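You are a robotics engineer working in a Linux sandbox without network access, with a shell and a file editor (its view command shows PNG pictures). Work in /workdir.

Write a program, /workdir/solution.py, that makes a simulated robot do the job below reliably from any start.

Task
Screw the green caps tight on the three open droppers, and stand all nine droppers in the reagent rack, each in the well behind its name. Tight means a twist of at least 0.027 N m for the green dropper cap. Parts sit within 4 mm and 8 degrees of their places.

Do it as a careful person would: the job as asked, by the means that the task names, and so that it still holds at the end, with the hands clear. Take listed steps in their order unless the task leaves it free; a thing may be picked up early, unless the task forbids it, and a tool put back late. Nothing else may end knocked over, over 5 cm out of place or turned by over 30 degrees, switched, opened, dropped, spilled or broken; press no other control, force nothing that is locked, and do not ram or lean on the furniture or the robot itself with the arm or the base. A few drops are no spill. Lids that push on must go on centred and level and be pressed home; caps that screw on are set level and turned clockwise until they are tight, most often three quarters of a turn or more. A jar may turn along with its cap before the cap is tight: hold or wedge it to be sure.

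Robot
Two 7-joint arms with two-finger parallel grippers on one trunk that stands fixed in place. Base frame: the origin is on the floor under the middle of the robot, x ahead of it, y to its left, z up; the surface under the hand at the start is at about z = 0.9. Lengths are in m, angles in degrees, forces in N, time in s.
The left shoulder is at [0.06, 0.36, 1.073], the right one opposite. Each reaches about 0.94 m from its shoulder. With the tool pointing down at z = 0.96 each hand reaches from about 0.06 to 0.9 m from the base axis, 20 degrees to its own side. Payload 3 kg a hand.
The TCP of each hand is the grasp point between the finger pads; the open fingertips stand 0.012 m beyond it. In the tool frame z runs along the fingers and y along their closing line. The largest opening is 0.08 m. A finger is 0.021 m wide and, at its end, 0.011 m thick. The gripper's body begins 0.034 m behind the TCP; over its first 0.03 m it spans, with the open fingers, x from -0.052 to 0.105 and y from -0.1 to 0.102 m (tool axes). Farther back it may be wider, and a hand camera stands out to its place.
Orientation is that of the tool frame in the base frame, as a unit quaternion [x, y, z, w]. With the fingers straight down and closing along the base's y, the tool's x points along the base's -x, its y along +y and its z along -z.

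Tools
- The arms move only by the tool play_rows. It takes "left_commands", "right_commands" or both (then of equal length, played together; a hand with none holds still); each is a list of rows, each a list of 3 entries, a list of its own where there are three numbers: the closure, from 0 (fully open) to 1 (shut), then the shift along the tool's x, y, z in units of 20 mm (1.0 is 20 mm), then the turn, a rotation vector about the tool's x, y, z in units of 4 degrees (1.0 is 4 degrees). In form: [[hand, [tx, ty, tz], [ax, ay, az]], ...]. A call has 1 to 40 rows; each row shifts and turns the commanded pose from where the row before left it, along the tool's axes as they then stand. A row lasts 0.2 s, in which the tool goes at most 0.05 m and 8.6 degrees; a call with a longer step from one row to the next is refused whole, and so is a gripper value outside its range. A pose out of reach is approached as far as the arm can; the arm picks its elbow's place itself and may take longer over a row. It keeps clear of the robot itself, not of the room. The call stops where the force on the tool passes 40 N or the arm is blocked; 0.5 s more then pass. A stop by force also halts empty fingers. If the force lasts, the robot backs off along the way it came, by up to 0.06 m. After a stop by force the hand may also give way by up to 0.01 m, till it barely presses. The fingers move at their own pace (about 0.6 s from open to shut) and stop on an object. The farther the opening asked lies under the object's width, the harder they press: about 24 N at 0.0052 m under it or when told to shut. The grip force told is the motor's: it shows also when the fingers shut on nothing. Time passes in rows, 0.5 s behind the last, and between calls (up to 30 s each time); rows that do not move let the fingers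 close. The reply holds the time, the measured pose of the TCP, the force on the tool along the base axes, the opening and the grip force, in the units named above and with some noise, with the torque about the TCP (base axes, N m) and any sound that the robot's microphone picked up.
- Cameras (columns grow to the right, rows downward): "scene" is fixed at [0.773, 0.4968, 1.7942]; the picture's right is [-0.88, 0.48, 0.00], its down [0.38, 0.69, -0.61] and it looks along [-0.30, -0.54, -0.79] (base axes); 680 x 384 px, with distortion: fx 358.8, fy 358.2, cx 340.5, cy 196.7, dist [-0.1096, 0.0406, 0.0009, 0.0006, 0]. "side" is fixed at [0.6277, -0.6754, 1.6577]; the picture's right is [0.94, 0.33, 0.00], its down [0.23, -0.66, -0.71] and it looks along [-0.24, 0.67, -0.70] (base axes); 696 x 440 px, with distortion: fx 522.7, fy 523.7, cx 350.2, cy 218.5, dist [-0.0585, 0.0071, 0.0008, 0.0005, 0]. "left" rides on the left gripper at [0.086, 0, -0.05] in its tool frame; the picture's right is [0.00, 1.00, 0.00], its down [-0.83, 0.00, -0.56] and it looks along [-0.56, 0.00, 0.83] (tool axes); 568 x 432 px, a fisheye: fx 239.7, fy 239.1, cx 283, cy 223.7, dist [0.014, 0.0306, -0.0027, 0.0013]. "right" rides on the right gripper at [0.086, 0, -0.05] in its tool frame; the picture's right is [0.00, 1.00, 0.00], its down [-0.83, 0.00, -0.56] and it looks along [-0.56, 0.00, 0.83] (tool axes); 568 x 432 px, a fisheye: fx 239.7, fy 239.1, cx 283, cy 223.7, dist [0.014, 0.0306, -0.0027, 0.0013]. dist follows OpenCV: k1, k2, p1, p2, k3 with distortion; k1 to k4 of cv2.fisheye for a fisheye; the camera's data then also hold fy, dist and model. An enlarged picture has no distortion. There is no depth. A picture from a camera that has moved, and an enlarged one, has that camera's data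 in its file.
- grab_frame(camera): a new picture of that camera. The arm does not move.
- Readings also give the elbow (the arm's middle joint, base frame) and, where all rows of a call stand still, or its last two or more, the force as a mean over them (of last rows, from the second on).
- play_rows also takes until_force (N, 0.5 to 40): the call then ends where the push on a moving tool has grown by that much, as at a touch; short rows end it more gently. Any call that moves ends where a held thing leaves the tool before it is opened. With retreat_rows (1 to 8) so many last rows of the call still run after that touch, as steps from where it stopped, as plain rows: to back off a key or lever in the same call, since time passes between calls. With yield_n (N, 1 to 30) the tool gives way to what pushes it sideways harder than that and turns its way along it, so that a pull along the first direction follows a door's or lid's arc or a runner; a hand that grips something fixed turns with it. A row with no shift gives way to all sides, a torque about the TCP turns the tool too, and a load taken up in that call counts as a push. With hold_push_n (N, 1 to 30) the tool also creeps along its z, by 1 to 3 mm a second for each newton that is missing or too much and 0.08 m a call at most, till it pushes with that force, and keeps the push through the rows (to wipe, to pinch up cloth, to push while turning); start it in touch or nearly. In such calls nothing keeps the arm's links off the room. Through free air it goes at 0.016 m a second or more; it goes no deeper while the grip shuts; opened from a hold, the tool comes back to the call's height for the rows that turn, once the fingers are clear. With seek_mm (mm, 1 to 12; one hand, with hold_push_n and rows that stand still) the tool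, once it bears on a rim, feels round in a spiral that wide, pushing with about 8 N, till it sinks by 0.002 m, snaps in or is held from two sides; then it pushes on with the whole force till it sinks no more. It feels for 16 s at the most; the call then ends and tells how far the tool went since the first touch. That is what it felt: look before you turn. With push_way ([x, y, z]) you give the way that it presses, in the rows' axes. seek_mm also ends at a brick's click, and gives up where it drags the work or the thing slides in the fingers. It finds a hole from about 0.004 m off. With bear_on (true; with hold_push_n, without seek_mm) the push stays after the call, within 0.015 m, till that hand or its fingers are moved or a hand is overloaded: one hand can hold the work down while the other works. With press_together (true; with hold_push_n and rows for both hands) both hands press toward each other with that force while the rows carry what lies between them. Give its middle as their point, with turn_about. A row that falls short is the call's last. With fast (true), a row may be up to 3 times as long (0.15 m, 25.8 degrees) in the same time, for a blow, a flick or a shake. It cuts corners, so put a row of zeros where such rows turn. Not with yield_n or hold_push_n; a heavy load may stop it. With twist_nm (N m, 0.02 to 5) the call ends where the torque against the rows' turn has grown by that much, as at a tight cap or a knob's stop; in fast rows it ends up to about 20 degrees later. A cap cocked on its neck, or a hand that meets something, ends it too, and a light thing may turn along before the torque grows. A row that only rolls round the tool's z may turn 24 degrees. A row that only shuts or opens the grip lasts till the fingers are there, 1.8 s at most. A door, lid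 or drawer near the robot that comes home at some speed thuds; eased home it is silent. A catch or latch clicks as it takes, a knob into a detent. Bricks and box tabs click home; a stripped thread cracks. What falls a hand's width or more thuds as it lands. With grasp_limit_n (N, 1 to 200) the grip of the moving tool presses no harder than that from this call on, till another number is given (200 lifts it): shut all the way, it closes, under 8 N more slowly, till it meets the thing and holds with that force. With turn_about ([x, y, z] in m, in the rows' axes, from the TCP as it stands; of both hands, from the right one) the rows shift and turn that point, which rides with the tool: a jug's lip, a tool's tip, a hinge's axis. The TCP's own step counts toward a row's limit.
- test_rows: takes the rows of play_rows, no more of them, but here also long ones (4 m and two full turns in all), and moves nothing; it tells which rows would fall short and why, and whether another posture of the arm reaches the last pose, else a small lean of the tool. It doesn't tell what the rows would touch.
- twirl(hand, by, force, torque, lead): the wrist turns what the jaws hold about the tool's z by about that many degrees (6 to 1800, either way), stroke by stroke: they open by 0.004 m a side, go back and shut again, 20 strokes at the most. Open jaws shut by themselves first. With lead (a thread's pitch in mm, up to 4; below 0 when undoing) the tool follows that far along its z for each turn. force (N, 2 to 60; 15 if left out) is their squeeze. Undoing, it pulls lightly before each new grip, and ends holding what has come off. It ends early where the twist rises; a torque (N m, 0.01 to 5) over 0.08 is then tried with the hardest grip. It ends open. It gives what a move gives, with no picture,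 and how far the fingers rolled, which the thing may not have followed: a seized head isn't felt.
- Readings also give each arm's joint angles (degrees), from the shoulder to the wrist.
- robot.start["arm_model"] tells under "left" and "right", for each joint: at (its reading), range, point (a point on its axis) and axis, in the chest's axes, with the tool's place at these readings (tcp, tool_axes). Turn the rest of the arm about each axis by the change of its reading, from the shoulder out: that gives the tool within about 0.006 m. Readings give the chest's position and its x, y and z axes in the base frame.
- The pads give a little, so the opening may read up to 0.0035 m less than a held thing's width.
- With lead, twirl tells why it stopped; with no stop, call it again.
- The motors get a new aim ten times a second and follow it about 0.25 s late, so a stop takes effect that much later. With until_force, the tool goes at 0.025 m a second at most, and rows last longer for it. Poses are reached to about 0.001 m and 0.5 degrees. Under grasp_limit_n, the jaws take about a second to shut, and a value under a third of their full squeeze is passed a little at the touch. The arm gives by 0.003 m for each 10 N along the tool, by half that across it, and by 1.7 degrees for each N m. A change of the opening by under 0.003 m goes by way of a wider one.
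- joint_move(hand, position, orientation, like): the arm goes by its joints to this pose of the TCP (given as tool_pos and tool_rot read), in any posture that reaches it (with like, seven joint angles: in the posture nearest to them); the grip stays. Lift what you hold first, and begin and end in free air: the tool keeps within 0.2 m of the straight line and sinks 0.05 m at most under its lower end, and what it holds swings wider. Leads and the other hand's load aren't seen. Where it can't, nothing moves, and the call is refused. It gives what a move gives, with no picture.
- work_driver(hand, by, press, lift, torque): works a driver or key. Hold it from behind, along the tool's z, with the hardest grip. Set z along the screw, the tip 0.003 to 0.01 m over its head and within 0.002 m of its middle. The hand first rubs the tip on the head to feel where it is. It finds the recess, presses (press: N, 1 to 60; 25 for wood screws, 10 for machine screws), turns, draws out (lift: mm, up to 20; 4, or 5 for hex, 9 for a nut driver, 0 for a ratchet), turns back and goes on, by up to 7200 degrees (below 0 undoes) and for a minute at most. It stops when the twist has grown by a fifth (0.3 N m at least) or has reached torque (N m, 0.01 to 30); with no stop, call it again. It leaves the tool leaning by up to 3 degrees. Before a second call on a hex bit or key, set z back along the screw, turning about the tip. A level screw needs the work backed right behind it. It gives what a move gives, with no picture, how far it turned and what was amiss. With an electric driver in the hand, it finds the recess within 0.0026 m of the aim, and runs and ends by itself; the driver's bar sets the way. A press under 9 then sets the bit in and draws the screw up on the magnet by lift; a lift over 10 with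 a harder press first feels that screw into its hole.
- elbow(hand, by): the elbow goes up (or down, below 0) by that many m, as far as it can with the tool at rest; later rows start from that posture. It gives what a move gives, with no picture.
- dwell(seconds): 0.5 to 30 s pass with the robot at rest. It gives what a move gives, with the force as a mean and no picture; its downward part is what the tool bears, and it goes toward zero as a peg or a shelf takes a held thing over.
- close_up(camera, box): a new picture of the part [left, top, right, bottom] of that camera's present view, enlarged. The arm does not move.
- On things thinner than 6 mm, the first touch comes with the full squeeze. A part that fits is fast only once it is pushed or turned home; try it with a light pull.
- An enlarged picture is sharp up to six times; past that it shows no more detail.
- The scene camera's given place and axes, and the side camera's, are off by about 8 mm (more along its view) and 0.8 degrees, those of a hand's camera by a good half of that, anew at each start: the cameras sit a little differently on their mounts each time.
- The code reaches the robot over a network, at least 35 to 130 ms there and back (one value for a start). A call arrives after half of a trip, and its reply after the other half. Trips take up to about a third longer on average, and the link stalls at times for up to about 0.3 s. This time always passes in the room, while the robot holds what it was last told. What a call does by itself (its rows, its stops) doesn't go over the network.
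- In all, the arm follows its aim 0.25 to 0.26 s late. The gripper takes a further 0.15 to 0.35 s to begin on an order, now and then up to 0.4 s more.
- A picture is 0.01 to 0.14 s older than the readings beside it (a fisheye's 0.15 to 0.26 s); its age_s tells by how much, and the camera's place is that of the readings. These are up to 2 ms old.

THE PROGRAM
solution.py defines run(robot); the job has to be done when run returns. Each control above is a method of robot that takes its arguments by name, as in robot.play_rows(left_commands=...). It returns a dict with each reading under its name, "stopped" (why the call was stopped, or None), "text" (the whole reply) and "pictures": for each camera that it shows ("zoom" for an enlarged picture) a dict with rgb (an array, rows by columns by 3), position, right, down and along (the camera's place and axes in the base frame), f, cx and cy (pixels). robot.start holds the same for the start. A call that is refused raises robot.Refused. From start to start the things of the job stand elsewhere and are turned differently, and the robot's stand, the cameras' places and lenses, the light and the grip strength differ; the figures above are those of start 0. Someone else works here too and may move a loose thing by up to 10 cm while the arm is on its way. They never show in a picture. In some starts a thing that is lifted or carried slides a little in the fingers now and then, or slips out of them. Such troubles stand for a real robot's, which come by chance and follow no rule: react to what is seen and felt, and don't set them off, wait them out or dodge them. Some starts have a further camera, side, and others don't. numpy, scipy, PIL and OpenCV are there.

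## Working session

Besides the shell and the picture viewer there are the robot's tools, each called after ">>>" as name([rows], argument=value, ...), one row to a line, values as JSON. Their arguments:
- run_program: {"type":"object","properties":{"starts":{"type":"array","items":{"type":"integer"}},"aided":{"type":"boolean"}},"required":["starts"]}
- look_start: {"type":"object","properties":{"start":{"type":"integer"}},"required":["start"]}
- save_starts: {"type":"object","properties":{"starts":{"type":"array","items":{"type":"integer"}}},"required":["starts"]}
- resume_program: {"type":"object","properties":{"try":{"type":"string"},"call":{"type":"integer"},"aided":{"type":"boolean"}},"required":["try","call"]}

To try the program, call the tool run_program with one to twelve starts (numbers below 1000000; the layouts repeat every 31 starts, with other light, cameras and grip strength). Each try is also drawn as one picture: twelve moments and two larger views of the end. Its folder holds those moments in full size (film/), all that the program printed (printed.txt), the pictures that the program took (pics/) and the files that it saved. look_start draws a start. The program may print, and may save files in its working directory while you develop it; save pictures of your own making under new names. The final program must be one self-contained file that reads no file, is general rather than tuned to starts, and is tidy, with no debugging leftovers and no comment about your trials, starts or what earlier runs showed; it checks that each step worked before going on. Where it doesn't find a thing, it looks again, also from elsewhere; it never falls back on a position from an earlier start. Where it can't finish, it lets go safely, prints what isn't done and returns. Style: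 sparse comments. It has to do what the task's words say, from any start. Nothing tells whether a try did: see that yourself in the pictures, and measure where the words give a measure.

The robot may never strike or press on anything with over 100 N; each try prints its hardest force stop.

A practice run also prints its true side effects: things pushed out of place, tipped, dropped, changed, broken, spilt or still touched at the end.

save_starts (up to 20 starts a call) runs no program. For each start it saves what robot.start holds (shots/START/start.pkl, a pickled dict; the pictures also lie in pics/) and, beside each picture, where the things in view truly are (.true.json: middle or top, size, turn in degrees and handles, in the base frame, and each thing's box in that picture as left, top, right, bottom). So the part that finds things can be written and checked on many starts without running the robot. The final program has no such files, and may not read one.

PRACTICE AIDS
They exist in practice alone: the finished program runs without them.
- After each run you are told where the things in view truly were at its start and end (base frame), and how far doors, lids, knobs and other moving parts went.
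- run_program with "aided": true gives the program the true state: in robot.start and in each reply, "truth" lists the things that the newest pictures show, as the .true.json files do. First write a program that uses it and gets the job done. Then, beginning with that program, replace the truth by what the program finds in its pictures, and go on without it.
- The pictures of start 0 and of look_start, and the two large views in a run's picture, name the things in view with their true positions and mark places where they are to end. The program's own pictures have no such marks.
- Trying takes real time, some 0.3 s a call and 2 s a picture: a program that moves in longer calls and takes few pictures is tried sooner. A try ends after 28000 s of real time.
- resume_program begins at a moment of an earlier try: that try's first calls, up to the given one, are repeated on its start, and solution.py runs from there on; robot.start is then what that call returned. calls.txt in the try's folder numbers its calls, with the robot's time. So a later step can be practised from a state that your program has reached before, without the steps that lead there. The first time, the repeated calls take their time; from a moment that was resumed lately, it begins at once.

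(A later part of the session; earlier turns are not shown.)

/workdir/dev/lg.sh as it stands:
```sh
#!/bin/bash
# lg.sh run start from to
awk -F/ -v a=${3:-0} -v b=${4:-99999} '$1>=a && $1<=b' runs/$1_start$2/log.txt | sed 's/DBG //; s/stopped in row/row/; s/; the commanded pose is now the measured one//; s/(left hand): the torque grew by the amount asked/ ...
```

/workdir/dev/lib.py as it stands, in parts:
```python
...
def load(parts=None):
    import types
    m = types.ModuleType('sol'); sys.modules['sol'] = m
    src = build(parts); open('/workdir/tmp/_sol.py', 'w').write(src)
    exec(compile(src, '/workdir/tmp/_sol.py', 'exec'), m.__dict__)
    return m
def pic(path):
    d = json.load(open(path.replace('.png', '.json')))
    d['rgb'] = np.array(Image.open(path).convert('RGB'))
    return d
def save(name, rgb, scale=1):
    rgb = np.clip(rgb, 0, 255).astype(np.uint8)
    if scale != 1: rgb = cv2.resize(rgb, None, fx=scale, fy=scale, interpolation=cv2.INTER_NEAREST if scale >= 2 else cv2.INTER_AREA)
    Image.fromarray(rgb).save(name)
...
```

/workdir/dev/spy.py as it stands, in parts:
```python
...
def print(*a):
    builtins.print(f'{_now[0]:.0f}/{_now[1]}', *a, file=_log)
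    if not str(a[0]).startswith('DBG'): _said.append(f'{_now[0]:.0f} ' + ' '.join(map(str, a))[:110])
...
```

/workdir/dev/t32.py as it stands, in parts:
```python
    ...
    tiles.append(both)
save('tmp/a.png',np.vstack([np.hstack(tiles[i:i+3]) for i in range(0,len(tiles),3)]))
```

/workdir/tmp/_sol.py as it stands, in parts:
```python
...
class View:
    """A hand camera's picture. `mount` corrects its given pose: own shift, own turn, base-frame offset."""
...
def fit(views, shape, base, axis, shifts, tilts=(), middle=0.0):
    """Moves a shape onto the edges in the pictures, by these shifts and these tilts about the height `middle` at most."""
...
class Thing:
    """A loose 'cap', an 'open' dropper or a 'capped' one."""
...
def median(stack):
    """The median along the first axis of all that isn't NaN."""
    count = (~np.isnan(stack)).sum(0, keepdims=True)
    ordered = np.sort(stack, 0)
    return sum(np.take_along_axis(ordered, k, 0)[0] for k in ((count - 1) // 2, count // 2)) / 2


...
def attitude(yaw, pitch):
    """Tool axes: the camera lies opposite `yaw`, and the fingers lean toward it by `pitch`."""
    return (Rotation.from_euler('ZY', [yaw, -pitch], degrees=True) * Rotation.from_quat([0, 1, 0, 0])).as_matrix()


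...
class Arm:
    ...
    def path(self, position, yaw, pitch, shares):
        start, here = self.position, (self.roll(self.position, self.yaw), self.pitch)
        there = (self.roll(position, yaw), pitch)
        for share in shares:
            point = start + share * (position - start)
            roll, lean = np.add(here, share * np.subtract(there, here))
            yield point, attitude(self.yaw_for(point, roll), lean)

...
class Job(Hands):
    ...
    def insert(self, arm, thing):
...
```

```bash
cd /workdir; cat > dev/tr.py <<'EOF'
import json,sys
run,st,a,b=sys.argv[1:5]; pat=sys.argv[5] if len(sys.argv)>5 else 'dropper'
T=json.load(open(f'/workdir/runs/{run}_start{st}/truth.json')); last={}
import re
for call,t,things in T:
    names={}
    for q in things:
        if re.search(pat,q['name']):
            key=(q['name'],tuple(round(v*400) for v in q['centre']),round(q.get('tilt',0)/4))
            if key not in last and int(a)<=t<=int(b): print(call,t,q['name'].replace(' dropper',''),q['centre'],q.get('yaw'),q.get('tilt'))
            last[key]=1
EOF
python3 dev/tr.py 016 2 240 702 'green|thio|alka|acid'; echo; dev/lg.sh 016 2 520 702; echo; python3 dev/tr.py 016 1 80 140 'acid'; dev/lg.sh 016 1 400 440
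```

```text
144 262.2 green cap [0.816, 0.128, 0.914] -71.0 0
145 265.5 green cap [0.816, 0.127, 1.064] -68.0 1
146 268.9 green cap [0.45, -0.02, 1.065] -28.0 2
147 271.0 green cap [0.45, -0.017, 0.971] -28.0 2
150 274.6 green cap [0.451, -0.017, 0.943] -29.0 2
151 277.7 green cap [0.452, -0.017, 1.01] -28.0 2
152 279.8 green cap [0.384, 0.096, 1.01] -36.0 2
153 281.6 green cap [0.386, 0.095, 0.961] -36.0 2
155 283.0 green cap [0.384, 0.096, 0.961] -36.0 3
156 285.6 green cap [0.385, 0.096, 0.917] -36.0 3
157 286.8 green cap [0.384, 0.097, 0.918] -36.0 3
159 290.1 green cap [0.385, 0.096, 0.914] -36.0 3
160 291.3 green cap [0.387, 0.09, 0.913] -37.0 0
200 359.8 thiosulfate [0.452, 0.223, 0.957] -70.0 1
201 361.3 thiosulfate [0.447, 0.219, 0.957] -70.0 1
203 363.6 thiosulfate [0.447, 0.219, 0.946] -70.0 1
204 365.8 thiosulfate [0.447, 0.219, 0.941] -70.0 1
214 382.0 alkalinity dye [0.459, 0.054, 1.026] -98.0 1
215 384.2 alkalinity dye [0.375, 0.172, 1.024] -83.0 1
216 386.1 alkalinity dye [0.374, 0.172, 0.943] -82.0 1
217 387.5 alkalinity dye [0.372, 0.172, 0.94] -82.0 0
255 453.2 green cap [0.386, 0.091, 0.914] -37.0 0
256 455.6 green cap [0.386, 0.092, 1.01] -37.0 0
257 458.1 green cap [0.373, 0.172, 1.01] 48.0 0
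260 461.5 green cap [0.37, 0.171, 1.01] 138.0 3
264 464.2 green cap [0.371, 0.172, 1.01] 138.0 4
265 466.2 green cap [0.371, 0.173, 0.984] 138.0 4
266 467.4 green cap [0.371, 0.171, 0.985] 138.0 4
269 470.9 green cap [0.372, 0.172, 0.985] 138.0 4
272 476.4 alkalinity dye [0.371, 0.173, 0.941] -82.0 4
272 476.4 green cap [0.37, 0.171, 0.975] 138.0 4
273 484.9 alkalinity dye [0.372, 0.174, 0.941] -84.0 4
273 484.9 green cap [0.371, 0.171, 0.973] -114.0 4
275 489.9 alkalinity dye [0.377, 0.179, 0.942] -84.0 7
275 489.9 green cap [0.375, 0.176, 0.973] -154.0 7
276 494.8 alkalinity dye [0.344, 0.181, 0.913] -114.0 90
276 494.8 green cap [0.315, 0.194, 0.913] 66.0 90
324 574.0 thiosulfate [0.448, 0.22, 1.04] -65.0 0
325 576.4 thiosulfate [0.451, 0.055, 1.041] -72.0 0
326 578.4 thiosulfate [0.452, 0.052, 0.959] -72.0 0
328 581.3 thiosulfate [0.453, 0.055, 0.959] -72.0 0
329 582.7 thiosulfate [0.452, 0.054, 0.946] -72.0 0
330 584.7 thiosulfate [0.452, 0.054, 0.941] -72.0 0
331 585.9 thiosulfate [0.451, 0.053, 0.94] -72.0 0
377 672.2 alkalinity dye [0.343, 0.179, 0.913] -119.0 90
378 674.6 alkalinity dye [0.343, 0.178, 1.015] -119.0 90
378 674.6 green cap [0.315, 0.193, 1.015] 61.0 90
379 677.0 alkalinity dye [0.477, 0.035, 1.014] -123.0 90
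379 677.0 green cap [0.45, 0.053, 1.014] 57.0 90
381 677.0 green cap [0.45, 0.053, 1.013] 57.0 90
382 680.6 alkalinity dye [0.467, 0.087, 1.016] -28.0 95
382 680.6 green cap [0.45, 0.06, 1.013] 131.0 95
385 682.5 alkalinity dye [0.464, 0.087, 1.009] -38.0 83
385 682.5 green cap [0.447, 0.06, 1.012] 166.0 84
386 684.5 alkalinity dye [0.465, 0.086, 0.986] -38.0 83
386 684.5 green cap [0.447, 0.06, 0.99] 166.0 84
387 686.9 green cap [0.449, 0.061, 1.014] 166.0 84
388 689.1 alkalinity dye [0.465, 0.247, 1.01] -35.0 83
388 689.1 green cap [0.449, 0.22, 1.013] 170.0 83
389 690.9 alkalinity dye [0.468, 0.247, 0.957] -35.0 83
389 690.9 green cap [0.452, 0.22, 0.961] 169.0 84
391 692.2 alkalinity dye [0.468, 0.249, 0.959] -33.0 86
391 692.2 green cap [0.452, 0.222, 0.961] 163.0 86
392 694.6 alkalinity dye [0.469, 0.248, 0.92] -33.0 86
392 694.6 green cap [0.454, 0.221, 0.922] 163.0 86
393 695.8 alkalinity dye [0.468, 0.25, 0.92] -33.0 86
393 695.8 green cap [0.453, 0.222, 0.922] 163.0 86
394 697.9 alkalinity dye [0.468, 0.251, 0.916] -33.0 86
394 697.9 green cap [0.453, 0.223, 0.918] 161.0 86
395 699.4 alkalinity dye [0.469, 0.252, 0.913] -30.0 90
395 699.4 green cap [0.453, 0.225, 0.913] 149.0 90

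540/314 survey [] ['g.capped (0.458, 0.138) 0.59', 'yellow capped (0.652, -0.207) 0.58', 'yellow capped (0.602, -0.269) 0.56', 'blue capped (0.712, -0.206) 0.62', 'blue c
540/314 grasp g.open (0.446, 0.219) right 90.0 0 0.037 540.2
564/318 inspect g.open (0.447, 0.220) [0.5 0.6 0. ] 0.56 0.0
578/327 held g.open (0.452, 0.052) [ 0.3  0.6 -0.7] [-0.1  0.4] 0.55
585/330 set down True [0.4517 0.0542 0.9007]
588/332 grasp g.cap at (0.315, 0.195) right -180.0 0 0.0145 587.7
597/337 inspect g.cap at (0.315, 0.195) [0.3 0.6 0. ] 0.29 0.96
597/337 Trouble: the g.cap at (0.315, 0.195) is no longer there
598/338 survey begins 4
635/368 survey [] ['g.capped (0.458, 0.137) 0.58', 'yellow capped (0.652, -0.207) 0.58', 'yellow capped (0.602, -0.269) 0.56', 'blue capped (0.712, -0.206) 0.63', 'blue c
635/368 grasp g.cap at (0.313, 0.195) right 150.0 0 0.0175 634.6
665/372 inspect g.cap at (0.315, 0.195) [ 1.5 -0.7  0. ] 0.37 0.89
677/380 held g.cap at (0.448, 0.055) [-2.6 -1.   1.9] [ 5.3 -0. ] 0.37
677/381 inspect g.open (0.449, 0.059) [-0.3  5.9  0. ] 0.43 0.0
681/383 held g.cap at (0.450, 0.063) [ 4.3 -0.3 -1.9] [-11.9   0. ] 0.32
681/384 inspect g.open (0.445, 0.060) [-3.6  1.3  0. ] 0.32 0.0
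684/386 Trouble: the g.cap at (0.450, 0.063) met something
691/390 held g.cap at (0.449, 0.217) [-2.7 -0.   3.1] [2.5 0.2] 0.35
698/394 set down True [0.4501 0.2213 0.9016]
702/397 Not done: ['THIOSULFATE', 'ALKALINITY DYE', 'ACID TITRANT', 'DPD BUFFER', 'DPD DYE', 'PHENOL RED', 'CALCIUM BUFFER', 'CALCIUM DYE', 'EDTA TITRANT']

47 86.0 acid titrant [0.612, 0.007, 1.041] -113.0 1
48 88.8 acid titrant [0.504, 0.102, 0.941] -145.0 0
404/219 inspect g.cap at (0.832, 0.129) [-0.1  0.8  0. ] 0.51 1.0
425/227 held g.cap at (0.374, 0.219) [-0.1  0.3  1.7] [-6.1 -0.1] 0.69
434/236 settle 0.001 [-0.0001  0.0003 -0.0339] 0.12
434/236 Trouble: the left hand does not reach its place
439/239 held g.cap at (0.376, 0.164) [ 1.  -0.1 -1. ] [-1.3  0. ] 0.66
```

```bash
cd /workdir; dev/lg.sh 016 13 270 300; python3 dev/tr.py 016 13 270 340 'green'; echo; dev/lg.sh 016 16 150 200;  python3 dev/tr.py 016 16 150 240 'green'; dev/lg.sh 016 16 330 365; echo; dev/lg.sh 016 22 400 510; python3 dev/tr.py 016 22 400 600 'green'
```

```text
270/158 twist 3 row 7 TQ [0.4612 0.1386 0.9781] [0.0, -0.3, 0.1] [-0.01, 0.01, 0.01]
272/161 inspect g.capped (0.460, 0.140) [ 1.4 -0.2  0. ] 0.59 1.0
272/161 tight 357.39782156008005 2 0.2
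272/161 grasp g.cap at (0.854, 0.268) left -7.5 18 0.0163 272.5
280/165 inspect g.cap at (0.854, 0.268) [-0.1  0.4  0. ] 0.49 1.0
294/171 Trouble: the g.cap at (0.854, 0.268) is not in the fingers
295/172 survey begins 1
167 288.7 green cap [0.804, 0.217, 0.913] -67.0 0

151/85 grasp g.cap at (0.820, 0.137) left -52.5 10 0.0183 151.2
159/89 inspect g.cap at (0.820, 0.137) [0.1 0.2 0. ] 0.56 1.0
172/96 held g.cap at (0.516, 0.022) [-0.2  0.5 -0.9] [1.9 0. ] 0.64
179/99 set down True [0.5162 0.0231 0.9011]
182/101 grasp g.cap at (0.516, 0.023) left -75.0 -10 0.0129 182.2
190/105 inspect g.cap at (0.517, 0.022) [ 0.3 -0.8  0. ] 0.55 1.0
193/107 Trouble: the hand met something over the g.cap at (0.517, 0.022)
194/108 survey begins 1
92 164.2 green cap [0.82, 0.137, 0.914] -50.0 0
93 167.3 green cap [0.821, 0.137, 1.024] -50.0 0
94 170.5 green cap [0.515, 0.024, 1.026] 9.0 0
95 172.2 green cap [0.516, 0.021, 0.972] 9.0 0
97 173.6 green cap [0.516, 0.022, 0.972] 10.0 2
98 176.6 green cap [0.516, 0.022, 0.918] 10.0 2
99 178.9 green cap [0.516, 0.022, 0.914] 10.0 2
100 180.6 green cap [0.516, 0.022, 0.913] 10.0 0
352/191 held g.cap at (0.406, 0.280) [-0.3  0.4  0.1] [-1.4 -0.2] 0.8
361/199 settle 0.001 [-0.0007  0.0003 -0.0032] 0.54
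361/199 Trouble: the left hand does not reach its place
361/199 there is no room to set down the g.cap at (0.406, 0.280)
363/200 survey begins 2

403/225 held blue capped (0.384, 0.107) [-0.1  0.4 -0.2] [0.3 0. ] 0.66
407/227 set down True [0.3844 0.1061 0.9001]
410/229 grasp g.cap at (0.832, -0.055) right 150.0 -40 0.008 409.7
416/233 inspect g.cap at (0.831, -0.056) [-0.5 -0.4  0. ] 0.52 1.0
439/244 held g.cap at (0.493, -0.008) [-4.5  0.7  4.4] [-6.6  0.2] 0.6
445/246 Trouble: the g.cap at (0.493, -0.008) met something
445/246 there is no room to set down the g.cap at (0.493, -0.008)
447/247 survey begins 1
482/277 survey [] ['g.capped (0.462, 0.138) 0.57', 'g.capped (0.487, 0.217) 0.56', 'yellow capped (0.705, -0.142) 0.59', 'yellow capped (0.588, -0.253) 0.58', 'blue cappe
482/277 grasp g.cap at (0.480, -0.018) right 75.0 0 0.0134 482.4
505/281 inspect g.cap at (0.477, -0.019) [-2.8 -0.7  0. ] 0.25 0.96
505/281 Trouble: the g.cap at (0.477, -0.019) is no longer there
506/282 survey begins 2
240 430.1 green cap [0.832, -0.056, 0.914] -77.0 0
241 433.7 green cap [0.832, -0.057, 1.065] -77.0 0
242 436.9 green cap [0.49, -0.006, 1.063] -10.0 0
243 438.6 green cap [0.494, -0.007, 1.011] -9.0 0
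244 438.6 green cap [0.493, -0.007, 1.011] -9.0 0
245 440.1 green cap [0.495, -0.006, 1.011] -10.0 6
246 444.6 green cap [0.495, -0.005, 0.928] -10.0 6
247 446.6 green cap [0.48, -0.018, 0.911] -48.0 90
```

```bash
cd /workdir; cat > dev/t34.py <<'EOF'
import json,sys,re,glob,numpy as np
rows=[]
for d in sorted(glob.glob(f'/workdir/runs/{sys.argv[1]}_start*')):
    T={c:th for c,t,th in json.load(open(d+'/truth.json'))}
    for l in open(d+'/log.txt'):
        m=re.match(r'(\d+)/(\d+) DBG grasp .*\) (\w+) (\S+) (\S+) ',l)
        if m: hand,pitch=m[3],m[5]; n=0
        m=re.match(r'(\d+)/(\d+) DBG held (.*) at \((\S+), (\S+)\) \[(.*)\] \[(.*)\] (\S+)',l)
        if not m: continue
        n+=1
        c=int(m[2]); xy=np.array([float(m[4]),float(m[5])]); kind='cap' if m[3].endswith('cap') else 'open' if 'open' in m[3] else 'capped'
        th=T.get(c) or T.get(c-1) or []
        cand=[q for q in th if 'dropper' in q['name'] and q['name'].endswith('cap')==(kind=='cap') and np.linalg.norm(np.array(q['centre'][:2])-xy)<0.015]
        if not cand or n>1: continue
        q=max(cand,key=lambda q:q['centre'][2])
        dv=np.array(m[6].split(),float); tl=np.array(m[7].split(),float)
        rows.append((kind,d[-7:].lstrip('_start'),c,hand[0],pitch,dv,tl,q['tilt'],((xy-q['centre'][:2])*1000).round(0),m[8]))
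for kind in ('cap','open','capped'):
    R=[r for r in rows if r[0]==kind]; print(kind,len(R),'true tilts',np.bincount([r[7] for r in R]), 'est-vs-true rms',np.std([abs(r[6][0])-r[7] for r in R]).round(2))
    for r in R:
        if r[7]>=3 or abs(r[6][0])>2.5 or abs(r[5][2])>1.5: print('  ',*r[1:])
EOF
python3 dev/t34.py 016; grep -h "DBG insert" runs/016_start{3,5,6}/log.txt | cut -c1-70
```

```text
cap 45 true tilts [42  1  1  0  0  0  0  0  0  0  0  0  0  0  0  0  0  0  0  0  0  0  0  0
  0  0  0  0  0  0  0  0  0  0  0  0  0  0  0  0  0  0  0  0  0  0  0  0
  0  0  0  0  0  0  0  0  0  0  0  0  0  0  0  0  0  0  0  0  0  0  0  0
  0  0  0  0  0  0  0  0  0  0  0  0  0  0  0  0  0  0  1] est-vs-true rms 13.14
   1 227 l 18 [-0.1  0.3  1.7] [-6.1 -0.1] 0 [0. 0.] 0.69
   13 113 l 10 [ 0.1  0.2 -0.6] [2.8 0.2] 0 [0. 1.] 0.69
   13 274 l 18 [2.2 0.3 0.1] [-10.9   0.3] 0 [-2.  0.] 0.54
   16 149 l 0 [-0.4  0.5 -0.6] [2.7 0.4] 0 [0. 0.] 0.65
   2 148 l 10 [-0.1  0.2 -0.4] [3.8 0. ] 2 [0. 0.] 0.73
   2 258 r 0 [-0.   0.  -0.5] [2.6 0.1] 0 [-1.  0.] 0.86
   2 380 r 0 [-2.6 -1.   1.9] [ 5.3 -0. ] 90 [-2.  2.] 0.37
   22 103 l 0 [-0.1  0.3 -0.5] [2.8 0.2] 0 [0. 0.] 0.87
   22 244 r -40 [-4.5  0.7  4.4] [-6.6  0.2] 0 [ 0. -1.] 0.6
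   3 101 l 0 [ 0.4  0.2 -0.5] [3. 0.] 0 [0. 0.] 0.8
   3 137 l 0 [ 0.3  0.5 -0.7] [ 2.9 -0. ] 0 [0. 0.] 0.83
   3 178 r -10 [ 0.2  0.6 -0.9] [3.4 0.1] 0 [1. 0.] 0.69
   4 105 l 0 [ 0.2  0.6 -0.6] [2.7 0.2] 0 [0. 1.] 0.75
   4 201 l 0 [-0.6  0.8 -0.4] [5.2 0.5] 0 [1. 0.] 0.6
   5 95 l 0 [-0.3  0.7 -0.5] [ 3.  -0.2] 0 [1. 0.] 0.82
   5 131 l 18 [0.5 0.5 0.7] [-9.2  0.1] 0 [0. 1.] 0.57
   5 148 l 0 [ 0.   0.3 -0.6] [ 3.2 -0.3] 0 [1. 0.] 0.6
   6 109 l 0 [-0.4  0.5  0.4] [ 3.4 -0.1] 0 [1. 0.] 0.72
   6 147 l 10 [-0.   0.8 -0.3] [ 2.6 -0.2] 0 [0. 1.] 0.62
   6 165 l 0 [-0.3  0.9 -0.6] [ 4.1 -0.1] 0 [1. 1.] 0.6
   6 196 l 18 [0.2 0.6 1.4] [-5.8 -0.1] 0 [1. 0.] 0.66
   9 111 l 10 [-0.3  0.5 -0.1] [ 3.1 -0.2] 0 [1. 0.] 0.7
   9 130 l 0 [-0.1  0.2 -0.5] [2.8 0.1] 0 [0. 0.] 0.94
   9 169 l 18 [0.9 0.6 1.7] [-10.2   0.1] 0 [0. 0.] 0.55
open 34 true tilts [23  9  2] est-vs-true rms 1.53
   1 128 l 0 [ 3.5  0.2 -0. ] [-3.8 -0.5] 0 [-2.  3.] 0.42
   13 73 l 0 [-1.1  1.4  1.9] [-0.6  0.5] 1 [ 1. -1.] 0.42
   13 93 l 0 [3.3 0.2 0.3] [-4.2 -0.3] 0 [-1.  3.] 0.42
   3 49 r 0 [-3.5  0.6  4.9] [ 0.7 -0. ] 0 [2. 2.] 0.47
   4 51 l 0 [ 4.3  0.1 -0.9] [-2.6 -0.1] 2 [-1.  5.] 0.41
   4 85 l 0 [2.8 0.8 0.2] [-3.5  0.1] 0 [0. 2.] 0.43
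   5 65 l 0 [ 0.5  0.7 -1.8] [-0.   0.6] 1 [0. 0.] 0.45
   5 79 l 0 [2.1 0.6 1.4] [-4.1 -0.1] 0 [0. 2.] 0.42
   6 54 l 0 [2.6 0.5 0.9] [-4.5  0.3] 1 [0. 3.] 0.36
   9 93 l 10 [-0.4  0.7  5.3] [-1.   0.1] 0 [ 1. -1.] 0.41
capped 72 true tilts [45 27] est-vs-true rms 1.24
   1 345 r 0 [ 4.1  0.2 -0.1] [-3.   0.2] 0 [-4.  0.] 0.76
   1 367 r 0 [ 3.9  0.1 -0.5] [-3.1 -0.2] 0 [-3.  1.] 0.76
   1 388 r 0 [ 1.4 -0.1 -3.1] [1.5 0.2] 1 [-1.  1.] 0.58
   1 476 r 0 [3.8 0.3 0. ] [-2.8 -0.3] 0 [-2.  3.] 0.67
   13 334 r 0 [ 4.5  0.4 -0.6] [-2.7  0. ] 0 [-4.  0.] 0.77
   13 360 r 0 [ 4.   0.3 -0.8] [-2.8 -0.6] 0 [-4.  1.] 0.78
   13 429 r 0 [ 4.6  0.3 -0.7] [-3.   0.4] 1 [-3.  3.] 0.6
   13 470 l 10 [ 4.6  0.9 -2. ] [-2.8  0. ] 0 [-2.  4.] 0.55
   3 234 r 0 [ 4.1  0.1 -0.7] [-3.2 -0.3] 0 [-4.  0.] 0.71
   4 244 r 0 [ 4.   0.3 -0.7] [-2.7 -0.4] 0 [-4.  1.] 0.78
   5 237 r 0 [ 4.2  0.5 -0.6] [-2.9  0.1] 0 [-4.  0.] 0.69
   5 296 r 0 [ 4.   0.1 -0.3] [-2.6  0. ] 0 [-3.  0.] 0.67
   5 396 r 10 [ 4.3 -0.1 -1.7] [-2.6 -0.1] 0 [-2. -4.] 0.59
   5 412 r 0 [ 4.2  0.5 -0.2] [-3.4  0.2] 0 [-3. -3.] 0.68
   6 253 r 0 [ 3.7  0.5 -1.1] [-2.6 -0. ] 0 [-3.  0.] 0.79
   9 291 r 0 [3.4 0.7 8.9] [-2.4 -0.1] 1 [-3.  0.] 0.84
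   9 314 r 0 [ 4.3 -0.2 -0.9] [-2.9 -0.3] 0 [-4.  0.] 0.8
444/239 DBG insert True [-1.1  0.4 28.8] [-0.3, 0.0, 0.0]
486/260 DBG insert True [0.9 0.4 6.9] [-0.1, 0.6, -0.4]
518/277 DBG insert True [ 0.7 -0.2  7. ] [0.0, 0.2, 1.1]
560/302 DBG insert True [0.7 0.5 7.1] [0.4, -0.6, 0.3]
594/319 DBG insert True [ 0.7 -0.4  7. ] [0.5, -1.3, 0.4]
631/338 DBG insert True [0.  0.9 7.1] [1.1, -0.8, 0.6]
670/362 DBG insert True [-1.4 -0.6 27.8] [-0.8, 0.1, 0.0]
717/384 DBG insert True [-0.6 -0.5  6.9] [-0.1, 0.3, 0.8]
755/405 DBG insert True [1.1 0.9 7.3] [0.0, -0.1, 0.7]
456/241 DBG insert True [-1.3  0.4 28.4] [-0.6, -0.9, 0.3]
496/262 DBG insert True [ 1.2  0.8 29.9] [0.0, 0.1, -0.6]
533/280 DBG insert True [-0.  -0.7  7. ] [-0.5, 0.0, 0.3]
567/301 DBG insert True [-1.1  0.1 27.8] [-0.5, -0.5, 0.1]
614/325 DBG insert True [ 0.8 -0.1  7.3] [0.6, -0.2, 0.0]
651/344 DBG insert True [-0.1  0.3  7.6] [-0.6, 0.3, -0.3]
685/363 DBG insert True [-0.6  0.4 27.9] [-1.5, 0.6, 0.4]
738/381 DBG insert True [-0.1  0.1  6.7] [-0.6, 0.7, 0.3]
801/417 DBG insert True [-0.4 -0.3 28.4] [-0.4, -1.5, 0.1]
470/260 DBG insert True [ 1.1  0.1 30.2] [-0.3, -1.0, 0.7]
514/283 DBG insert True [-0.3  0.3  7.3] [-0.4, 0.8, 1.1]
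546/301 DBG insert True [-0.   0.5 28.9] [0.3, 0.6, 0.6]
592/323 DBG insert True [-0.1  1.   7.9] [0.3, 0.3, 1.7]
626/342 DBG insert True [ 0.2  1.1 29.2] [-1.3, -0.2, 0.7]
672/365 DBG insert True [0.  0.9 7.5] [0.3, 0.4, 1.9]
704/383 DBG insert True [-0.2  0.7  7.4] [0.7, -0.9, 1.0]
737/403 DBG insert True [-0.  -0.2 29.5] [-0.2, 0.7, 0.7]
782/426 DBG insert True [-0.1  0.4  7.2] [0.2, -0.2, 1.2]
```

```bash
cd /workdir; dev/lg.sh 016 9 495 545; python3 dev/tr.py 016 9 495 545 'thio|alka|acid'; python3 - <<'EOF'
import sys; sys.path.insert(0,'dev')
from lib import *
L=[(9,291),(9,314),(3,234),(3,255),(3,101),(13,274),(22,244),(5,131),(1,128),(3,49),(9,93),(5,65)]
ims=[]
for st,c in L:
    f=glob.glob(f'runs/016_start{st}/pics/{c:03d}_zoom.png') or sorted(g for g in glob.glob(f'runs/016_start{st}/pics/*_zoom.png') if int(g[-12:-9])>=c)[:1]
    im=np.array(Image.open(f[0]).convert('RGB')); im=cv2.resize(im,(380,380)); cv2.putText(im,f'{st}/{c}',(4,20),0,0.6,(255,255,0),2); ims.append(im)
save('tmp/a.png',np.vstack([np.hstack(ims[i:i+4]) for i in (0,4,8)]))
EOF
```

```text
497/277 inspect g.capped (0.501, 0.069) [1.9 2.7 0. ] 0.71 1.0
497/277 tight 361.6865216564057 2 -0.1
502/280 inspect g.capped (0.454, 0.221) [ 0.  -0.3  0. ] 0.68 1.0
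502/280 read [(0.32, 'ALKALINITY DYE'), (0.39, 'ACID TITRANT'), (0.71, 'THIOSULFATE')]
502/280 side 291.4880839525191 291.4880839525191 292.0 0.137
502/280 grasp thiosulfate capped (0.454, 0.221) right 112.5 0 0.044 501.5
505/283 inspect thiosulfate capped (0.454, 0.221) [-0.6  0.1  0. ] 0.7 1.0
519/291 held thiosulfate capped (0.457, -0.243) [3.4 0.7 8.9] [-2.4 -0.1] 0.84
519/292 register 0.8 [ 0.7 -0.1  0. ] 0.0
530/298 insert True [-0.2 -0.3  7.5] [0.3, -0.6, -0.5]
538/303 inspect g.capped (0.462, 0.137) [ 0.  -0.2  0. ] 0.7 1.0
538/303 read [(0.25, 'ALKALINITY DYE'), (0.29, 'THIOSULFATE'), (0.85, 'ACID TITRANT')]
538/303 side 198.30424359319292 198.30424359319292 196.0 0.139
538/303 grasp acid titrant capped (0.462, 0.137) right 15.0 0 0.0251 538.1
542/306 inspect acid titrant capped (0.462, 0.137) [-0.2  0.1  0. ] 0.68 1.0
288 513.4 thiosulfate [0.454, 0.221, 1.031] 32.0 0
289 517.1 thiosulfate [0.457, -0.247, 1.031] -81.0 1
290 518.9 thiosulfate [0.46, -0.243, 0.977] -81.0 1
293 521.5 thiosulfate [0.461, -0.248, 0.976] -81.0 3
295 523.8 thiosulfate [0.46, -0.246, 0.974] -81.0 3
296 525.0 thiosulfate [0.462, -0.247, 0.975] -81.0 3
298 530.0 thiosulfate [0.46, -0.247, 0.948] -81.0 2
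```

View /workdir/tmp/a.png

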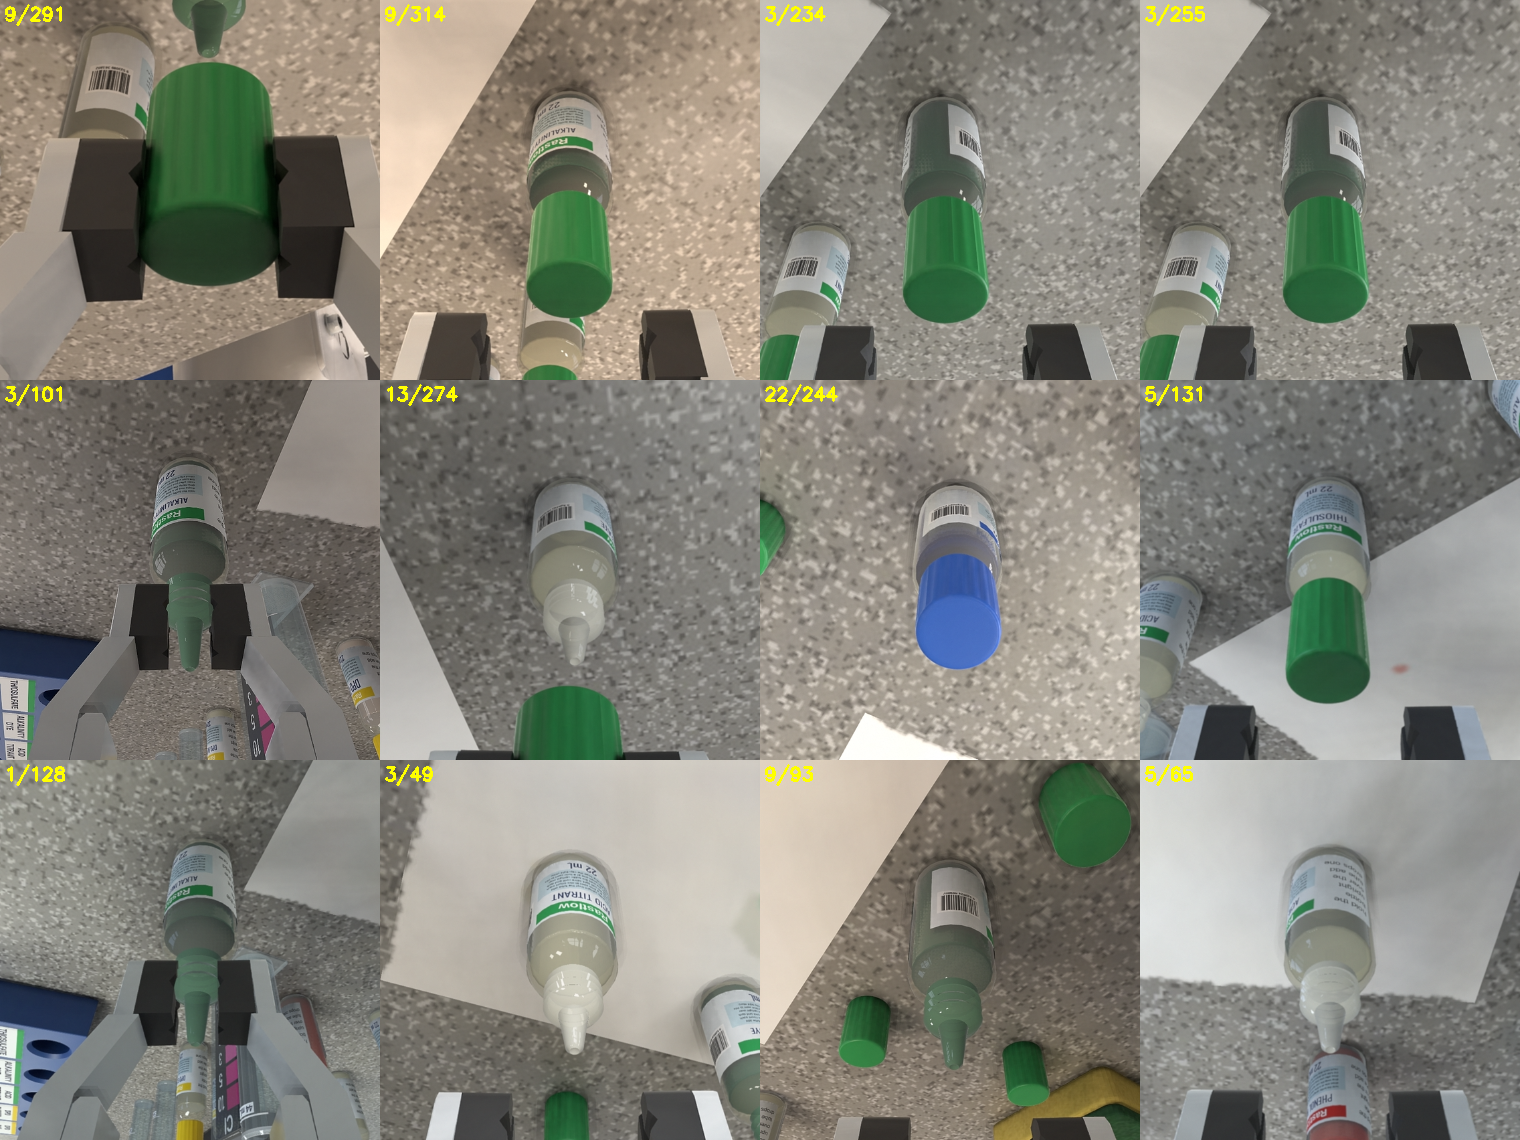

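```bash
cd /workdir; cat >> dev/lib.py <<'EOF'
def callpics(d):
    """call number -> picture file"""
    calls = [l.split() for l in open(d + '/calls.txt') if l[0].isdigit()]
    nums = [int(c[0]) for c in calls if c[-1] in ('close_up', 'grab_frame')]
    fs = sorted((f for f in glob.glob(d + '/pics/*.png') if int(os.path.basename(f).split('_')[0]) > 0), key=lambda f: int(os.path.basename(f).split('_')[0]))
    assert len(nums) == len(fs), (len(nums), len(fs))
    return dict(zip(nums, fs))
EOF
cat > dev/held.py <<'EOF'
import sys,re; sys.path.insert(0,'/workdir/dev')
from lib import *
from scipy.spatial.transform import Rotation as Rot
def heldset(S,run='016'):
    out=[]
    for d in sorted(glob.glob(f'/workdir/runs/{run}_start*')):
        P=callpics(d); M=pickle.load(open(d+'/mount.pkl','rb')); st=int(d.split('start')[1])
        for l in open(d+'/log.txt'):
            m=re.match(r'(\d+)/(\d+) DBG grasp .*\) (\w+) (\S+) (\S+) ',l)
            if m: hand,pitch=m[3],float(m[5]); n=0
            m=re.match(r'(\d+)/(\d+) DBG held (.*) at \((\S+), (\S+)\) \[(.*)\] \[(.*)\] (\S+)',l)
            if not m: continue
            n+=1
            if n>1: continue
            kind='cap' if m[3].endswith('cap') else 'open' if 'open' in m[3] else 'capped'
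            p=pic(P[int(m[2])]); v=S.View(p,M[hand])
            out.append(dict(st=st,call=int(m[2]),kind=kind,hand=hand,pitch=pitch,view=v,file=P[int(m[2])],mount=M[hand],d=d,old=(m[6],m[7])))
    return out
EOF
python3 - <<'EOF'
import sys; sys.path.insert(0,'dev')
from held import *
S=load(); H=heldset(S)
L=[(9,291),(9,314),(3,234),(3,101),(13,274),(22,244),(1,128),(3,49)]
ims=[]
for st,c in L:
    h=[h for h in H if (h['st'],h['call'])==(st,c)][0]
    im=cv2.resize(h['view'].rgb,(380,380)); cv2.putText(im,f'{st}/{c}',(4,20),0,0.6,(255,255,0),2); ims.append(im)
save('tmp/a.png',np.vstack([np.hstack(ims[i:i+4]) for i in (0,4)]))
print({k:v for k,v in h['view'].picture.items() if k!='rgb'})
EOF
```

```text
{'position': [0.3922, 0.0871, 1.0323], 'right': [-0.6085, 0.7936, -0.0031], 'down': [0.6506, 0.501, 0.5707], 'along': [0.4545, 0.3453, -0.8211], 'f': 557.9, 'cx': 275.9, 'cy': 136.8, 'age_s': 0.203}
```

View /workdir/tmp/a.png

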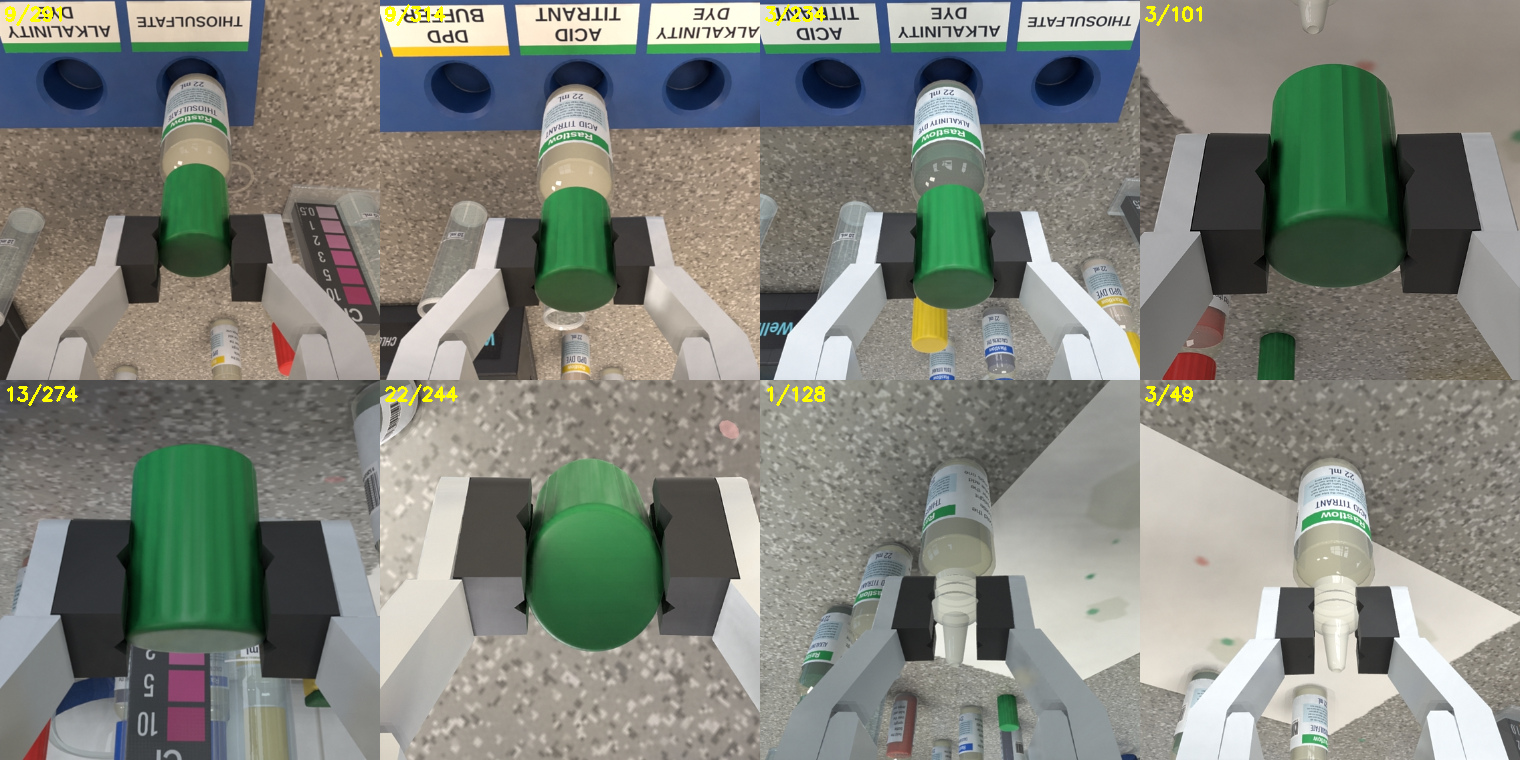

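```bash
cd /workdir; cat >> dev/held.py <<'EOF'
def toolpose(h):
    start=pickle.load(open(f"/workdir/shots/{h['st']}/start.pkl",'rb'))
    p0=start['pictures'][h['hand']]; A0=Rot.from_quat(start[h['hand']+'_tool_rot']).as_matrix(); t0=np.array(start[h['hand']+'_tool_pos'])
    C0=np.array([p0[k] for k in('right','down','along')]).T
    # nearest full picture gives the camera axes; a zoom may keep them
    p=h['view'].picture; C=np.array([p[k] for k in('right','down','along')]).T
    return p,C,C0,A0,t0,p0
EOF
python3 - <<'EOF'
import sys; sys.path.insert(0,'dev')
from held import *
S=load(); H=heldset(S)
for h in H[:4]:
    p,C,C0,A0,t0,p0=toolpose(h)
    A=C@C0.T@A0
    print(h['kind'],h['pitch'],A[:,2].round(3), (np.array(p['position'])-A@A0.T@(p0['position']-t0)).round(4),p['cx'],p['cy'],h['view'].rgb.shape)
EOF
```

```text
open 0.0 [ 0.004  0.002 -1.   ] [0.4571 0.1387 0.9869] 286.8 153.3 (568, 568, 3)
open 0.0 [-0.003 -0.008 -1.   ] [0.4584 0.0584 0.9892] 316.7 144.5 (568, 568, 3)
open 0.0 [ 0.006  0.004 -1.   ] [0.4502 0.225  0.986 ] 313.9 138.6 (568, 568, 3)
cap 0.0 [ 0.  0. -1.] [0.4562 0.1385 1.0208] 337.5 -93.9 (568, 568, 3)
```

```bash
cd /workdir; cat > dev/t35.py <<'EOF'
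import sys; sys.path.insert(0,'/workdir/dev')
from held import *
S=load(); H=heldset(S)
res={}
for h in H:
    p,C,C0,A0,t0,p0=toolpose(h)
    A=C@C0.T@A0; tcp=np.array(p['position'])-A@A0.T@(p0['position']-t0)
    ax=A@S.attitude(0,h['pitch'])[2]
    t=S.Thing(h['kind'],'green',None,ax); t.base=tcp-t.grip_height*ax
    shape=t.shape+([('near',0.0125,0.0008)] if h['kind']!='cap' else [])
    y=A[:,1]; x=np.cross(y,ax)
    b,a,s=S.fit([h['view']],shape,t.base-0.005*ax,ax,[0.009*ax,0.001*y])
    b2,a2,s2=S.fit([h['view']],shape,b,ax,[0.002*x,0.003*ax,0.0005*y],[0.3*y],t.grip_height)
    r=(h['st'],h['call'],h['pitch'],round(-(b-t.base)@ax*1000,1),round((b-t.base)@y*1000,1),round(s,2),round(np.degrees(a2@x),1),round(s2/s,2))
    res.setdefault(h['kind'],[]).append(r)
for k,R in res.items():
    a=np.array(R); print(k,len(R),'slide med/mad',np.median(a[:,3]),np.median(abs(a[:,3]-np.median(a[:,3]))),'y',a[:,4].mean().round(2),a[:,4].std().round(2),'score',np.percentile(a[:,5],[0,10,50]),'ratio',np.percentile(a[:,7],[50,90,100]))
    for r in R:
        if abs(r[3])>1.5 or r[7]>1.12: print('  ',*r)
EOF
python3 dev/t35.py
```

```text
bash:  4495 Killed                     python3 dev/t35.py
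```

```bash
cd /workdir; free -g; cat /sys/fs/cgroup/memory.max; sed -i "s/    res.setdefault/    h['view'].slopes.clear(); res.setdefault/" dev/t35.py; python3 dev/t35.py
```

```text
               total        used        free      shared  buff/cache   available
Mem:               3           0           3           0           0           3
Swap:              0           0           0
open 34 slide med/mad 0.30000000000000004 1.0 y 0.44 0.76 score [0.35 0.36 0.43] ratio [1.04  1.151 1.25 ]
   1 288 0.0 -2.6 0.9 0.36 0.0 1.05
   16 51 0.0 3.4 0.2 0.38 -0.8 1.07
   16 81 0.0 1.2 0.8 0.47 0.6 1.25
   2 71 0.0 1.5 0.4 0.46 -0.1 1.13
   2 91 0.0 4.4 0.4 0.35 5.5 1.09
   2 202 0.0 3.9 -0.8 0.45 0.7 1.05
   2 327 0.0 3.8 -0.7 0.42 0.7 1.24
   22 48 0.0 2.6 -0.4 0.38 -1.6 1.12
   22 87 0.0 2.0 1.6 0.43 0.7 1.05
   4 70 0.0 -1.2 1.0 0.47 -0.1 1.16
   5 65 0.0 -1.8 -0.6 0.42 -0.4 1.01
   5 79 0.0 1.1 -0.5 0.37 0.0 1.2
   9 55 0.0 4.6 0.6 0.42 0.7 1.12
   9 93 10.0 3.9 0.9 0.42 1.6 1.02
cap 45 slide med/mad -0.2 0.30000000000000004 y 0.54 0.52 score [0.33  0.484 0.6  ] ratio [1.13  1.478 1.76 ]
   1 184 0.0 -2.1 1.5 0.52 -1.0 1.56
   1 308 0.0 -0.2 0.2 0.56 -3.0 1.18
   13 113 10.0 -0.1 0.3 0.54 -2.8 1.28
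   16 96 10.0 -0.1 0.3 0.56 -1.6 1.13
   16 241 0.0 3.2 0.5 0.49 1.7 1.49
   2 148 10.0 0.1 -0.2 0.6 -4.2 1.22
   2 258 0.0 1.5 -0.0 0.54 -1.7 1.58
   2 380 0.0 3.2 1.6 0.38 5.4 1.0
   22 103 0.0 -0.9 0.7 0.66 -1.6 1.34
   22 162 0.0 -0.2 0.5 0.72 -2.2 1.13
   22 244 -40.0 -0.5 2.0 0.33 -1.6 1.76
   3 137 0.0 -1.1 0.4 0.71 -1.5 1.17
   3 178 -10.0 -2.2 -1.0 0.48 -6.5 1.46
   3 194 0.0 -3.2 0.3 0.48 -2.0 1.63
   4 145 0.0 -0.4 1.0 0.65 -1.7 1.17
   4 186 25.0 -0.3 0.9 0.6 -0.5 1.35
   5 131 18.0 -0.2 0.3 0.47 9.1 1.2
   5 148 0.0 -0.1 0.1 0.54 -2.6 1.14
   5 199 0.0 0.0 0.3 0.62 -2.6 1.29
   6 165 0.0 -1.8 0.4 0.59 -2.4 1.02
   6 196 18.0 -0.1 0.4 0.52 5.8 1.26
   6 213 0.0 0.0 0.7 0.5 -2.5 1.43
   9 111 10.0 0.3 0.3 0.6 -1.8 1.19
   9 169 18.0 0.1 0.5 0.57 -2.0 1.16
   9 257 0.0 1.2 2.1 0.6 -0.4 1.37
capped 72 slide med/mad -0.2 0.6000000000000001 y 0.34 0.61 score [0.38  0.511 0.61 ] ratio [1.06  1.237 1.45 ]
   1 345 0.0 0.8 0.1 0.57 0.7 1.3
   1 367 0.0 1.4 0.2 0.61 0.7 1.24
   1 522 0.0 -1.5 -0.3 0.49 0.2 1.15
   13 334 0.0 2.0 0.5 0.6 0.0 1.29
   13 360 0.0 0.9 0.6 0.65 -0.8 1.16
   13 384 0.0 -1.9 0.0 0.52 -0.3 1.14
   13 402 0.0 0.9 0.6 0.55 0.3 1.3
   13 529 0.0 1.8 0.9 0.58 -0.4 1.14
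   22 205 0.0 2.0 1.1 0.38 -0.4 1.45
   22 225 -10.0 0.7 2.1 0.45 0.2 1.41
   3 398 0.0 -1.0 1.0 0.6 -0.2 1.13
   5 275 0.0 -0.7 -0.3 0.5 -0.2 1.32
   6 276 0.0 1.3 0.0 0.6 -0.3 1.16
   6 359 0.0 1.0 0.0 0.63 -0.3 1.14
   6 376 0.0 -1.7 -0.5 0.5 -0.2 1.21
   6 418 0.0 0.8 -0.5 0.58 -0.4 1.2
   9 291 0.0 9.1 0.5 0.74 -0.8 1.01
   9 421 0.0 -2.2 0.7 0.51 0.5 1.2
   9 489 10.0 1.8 0.8 0.46 -0.4 1.31cat: /sys/fs/cgroup/memory.max: No such file or directory
```

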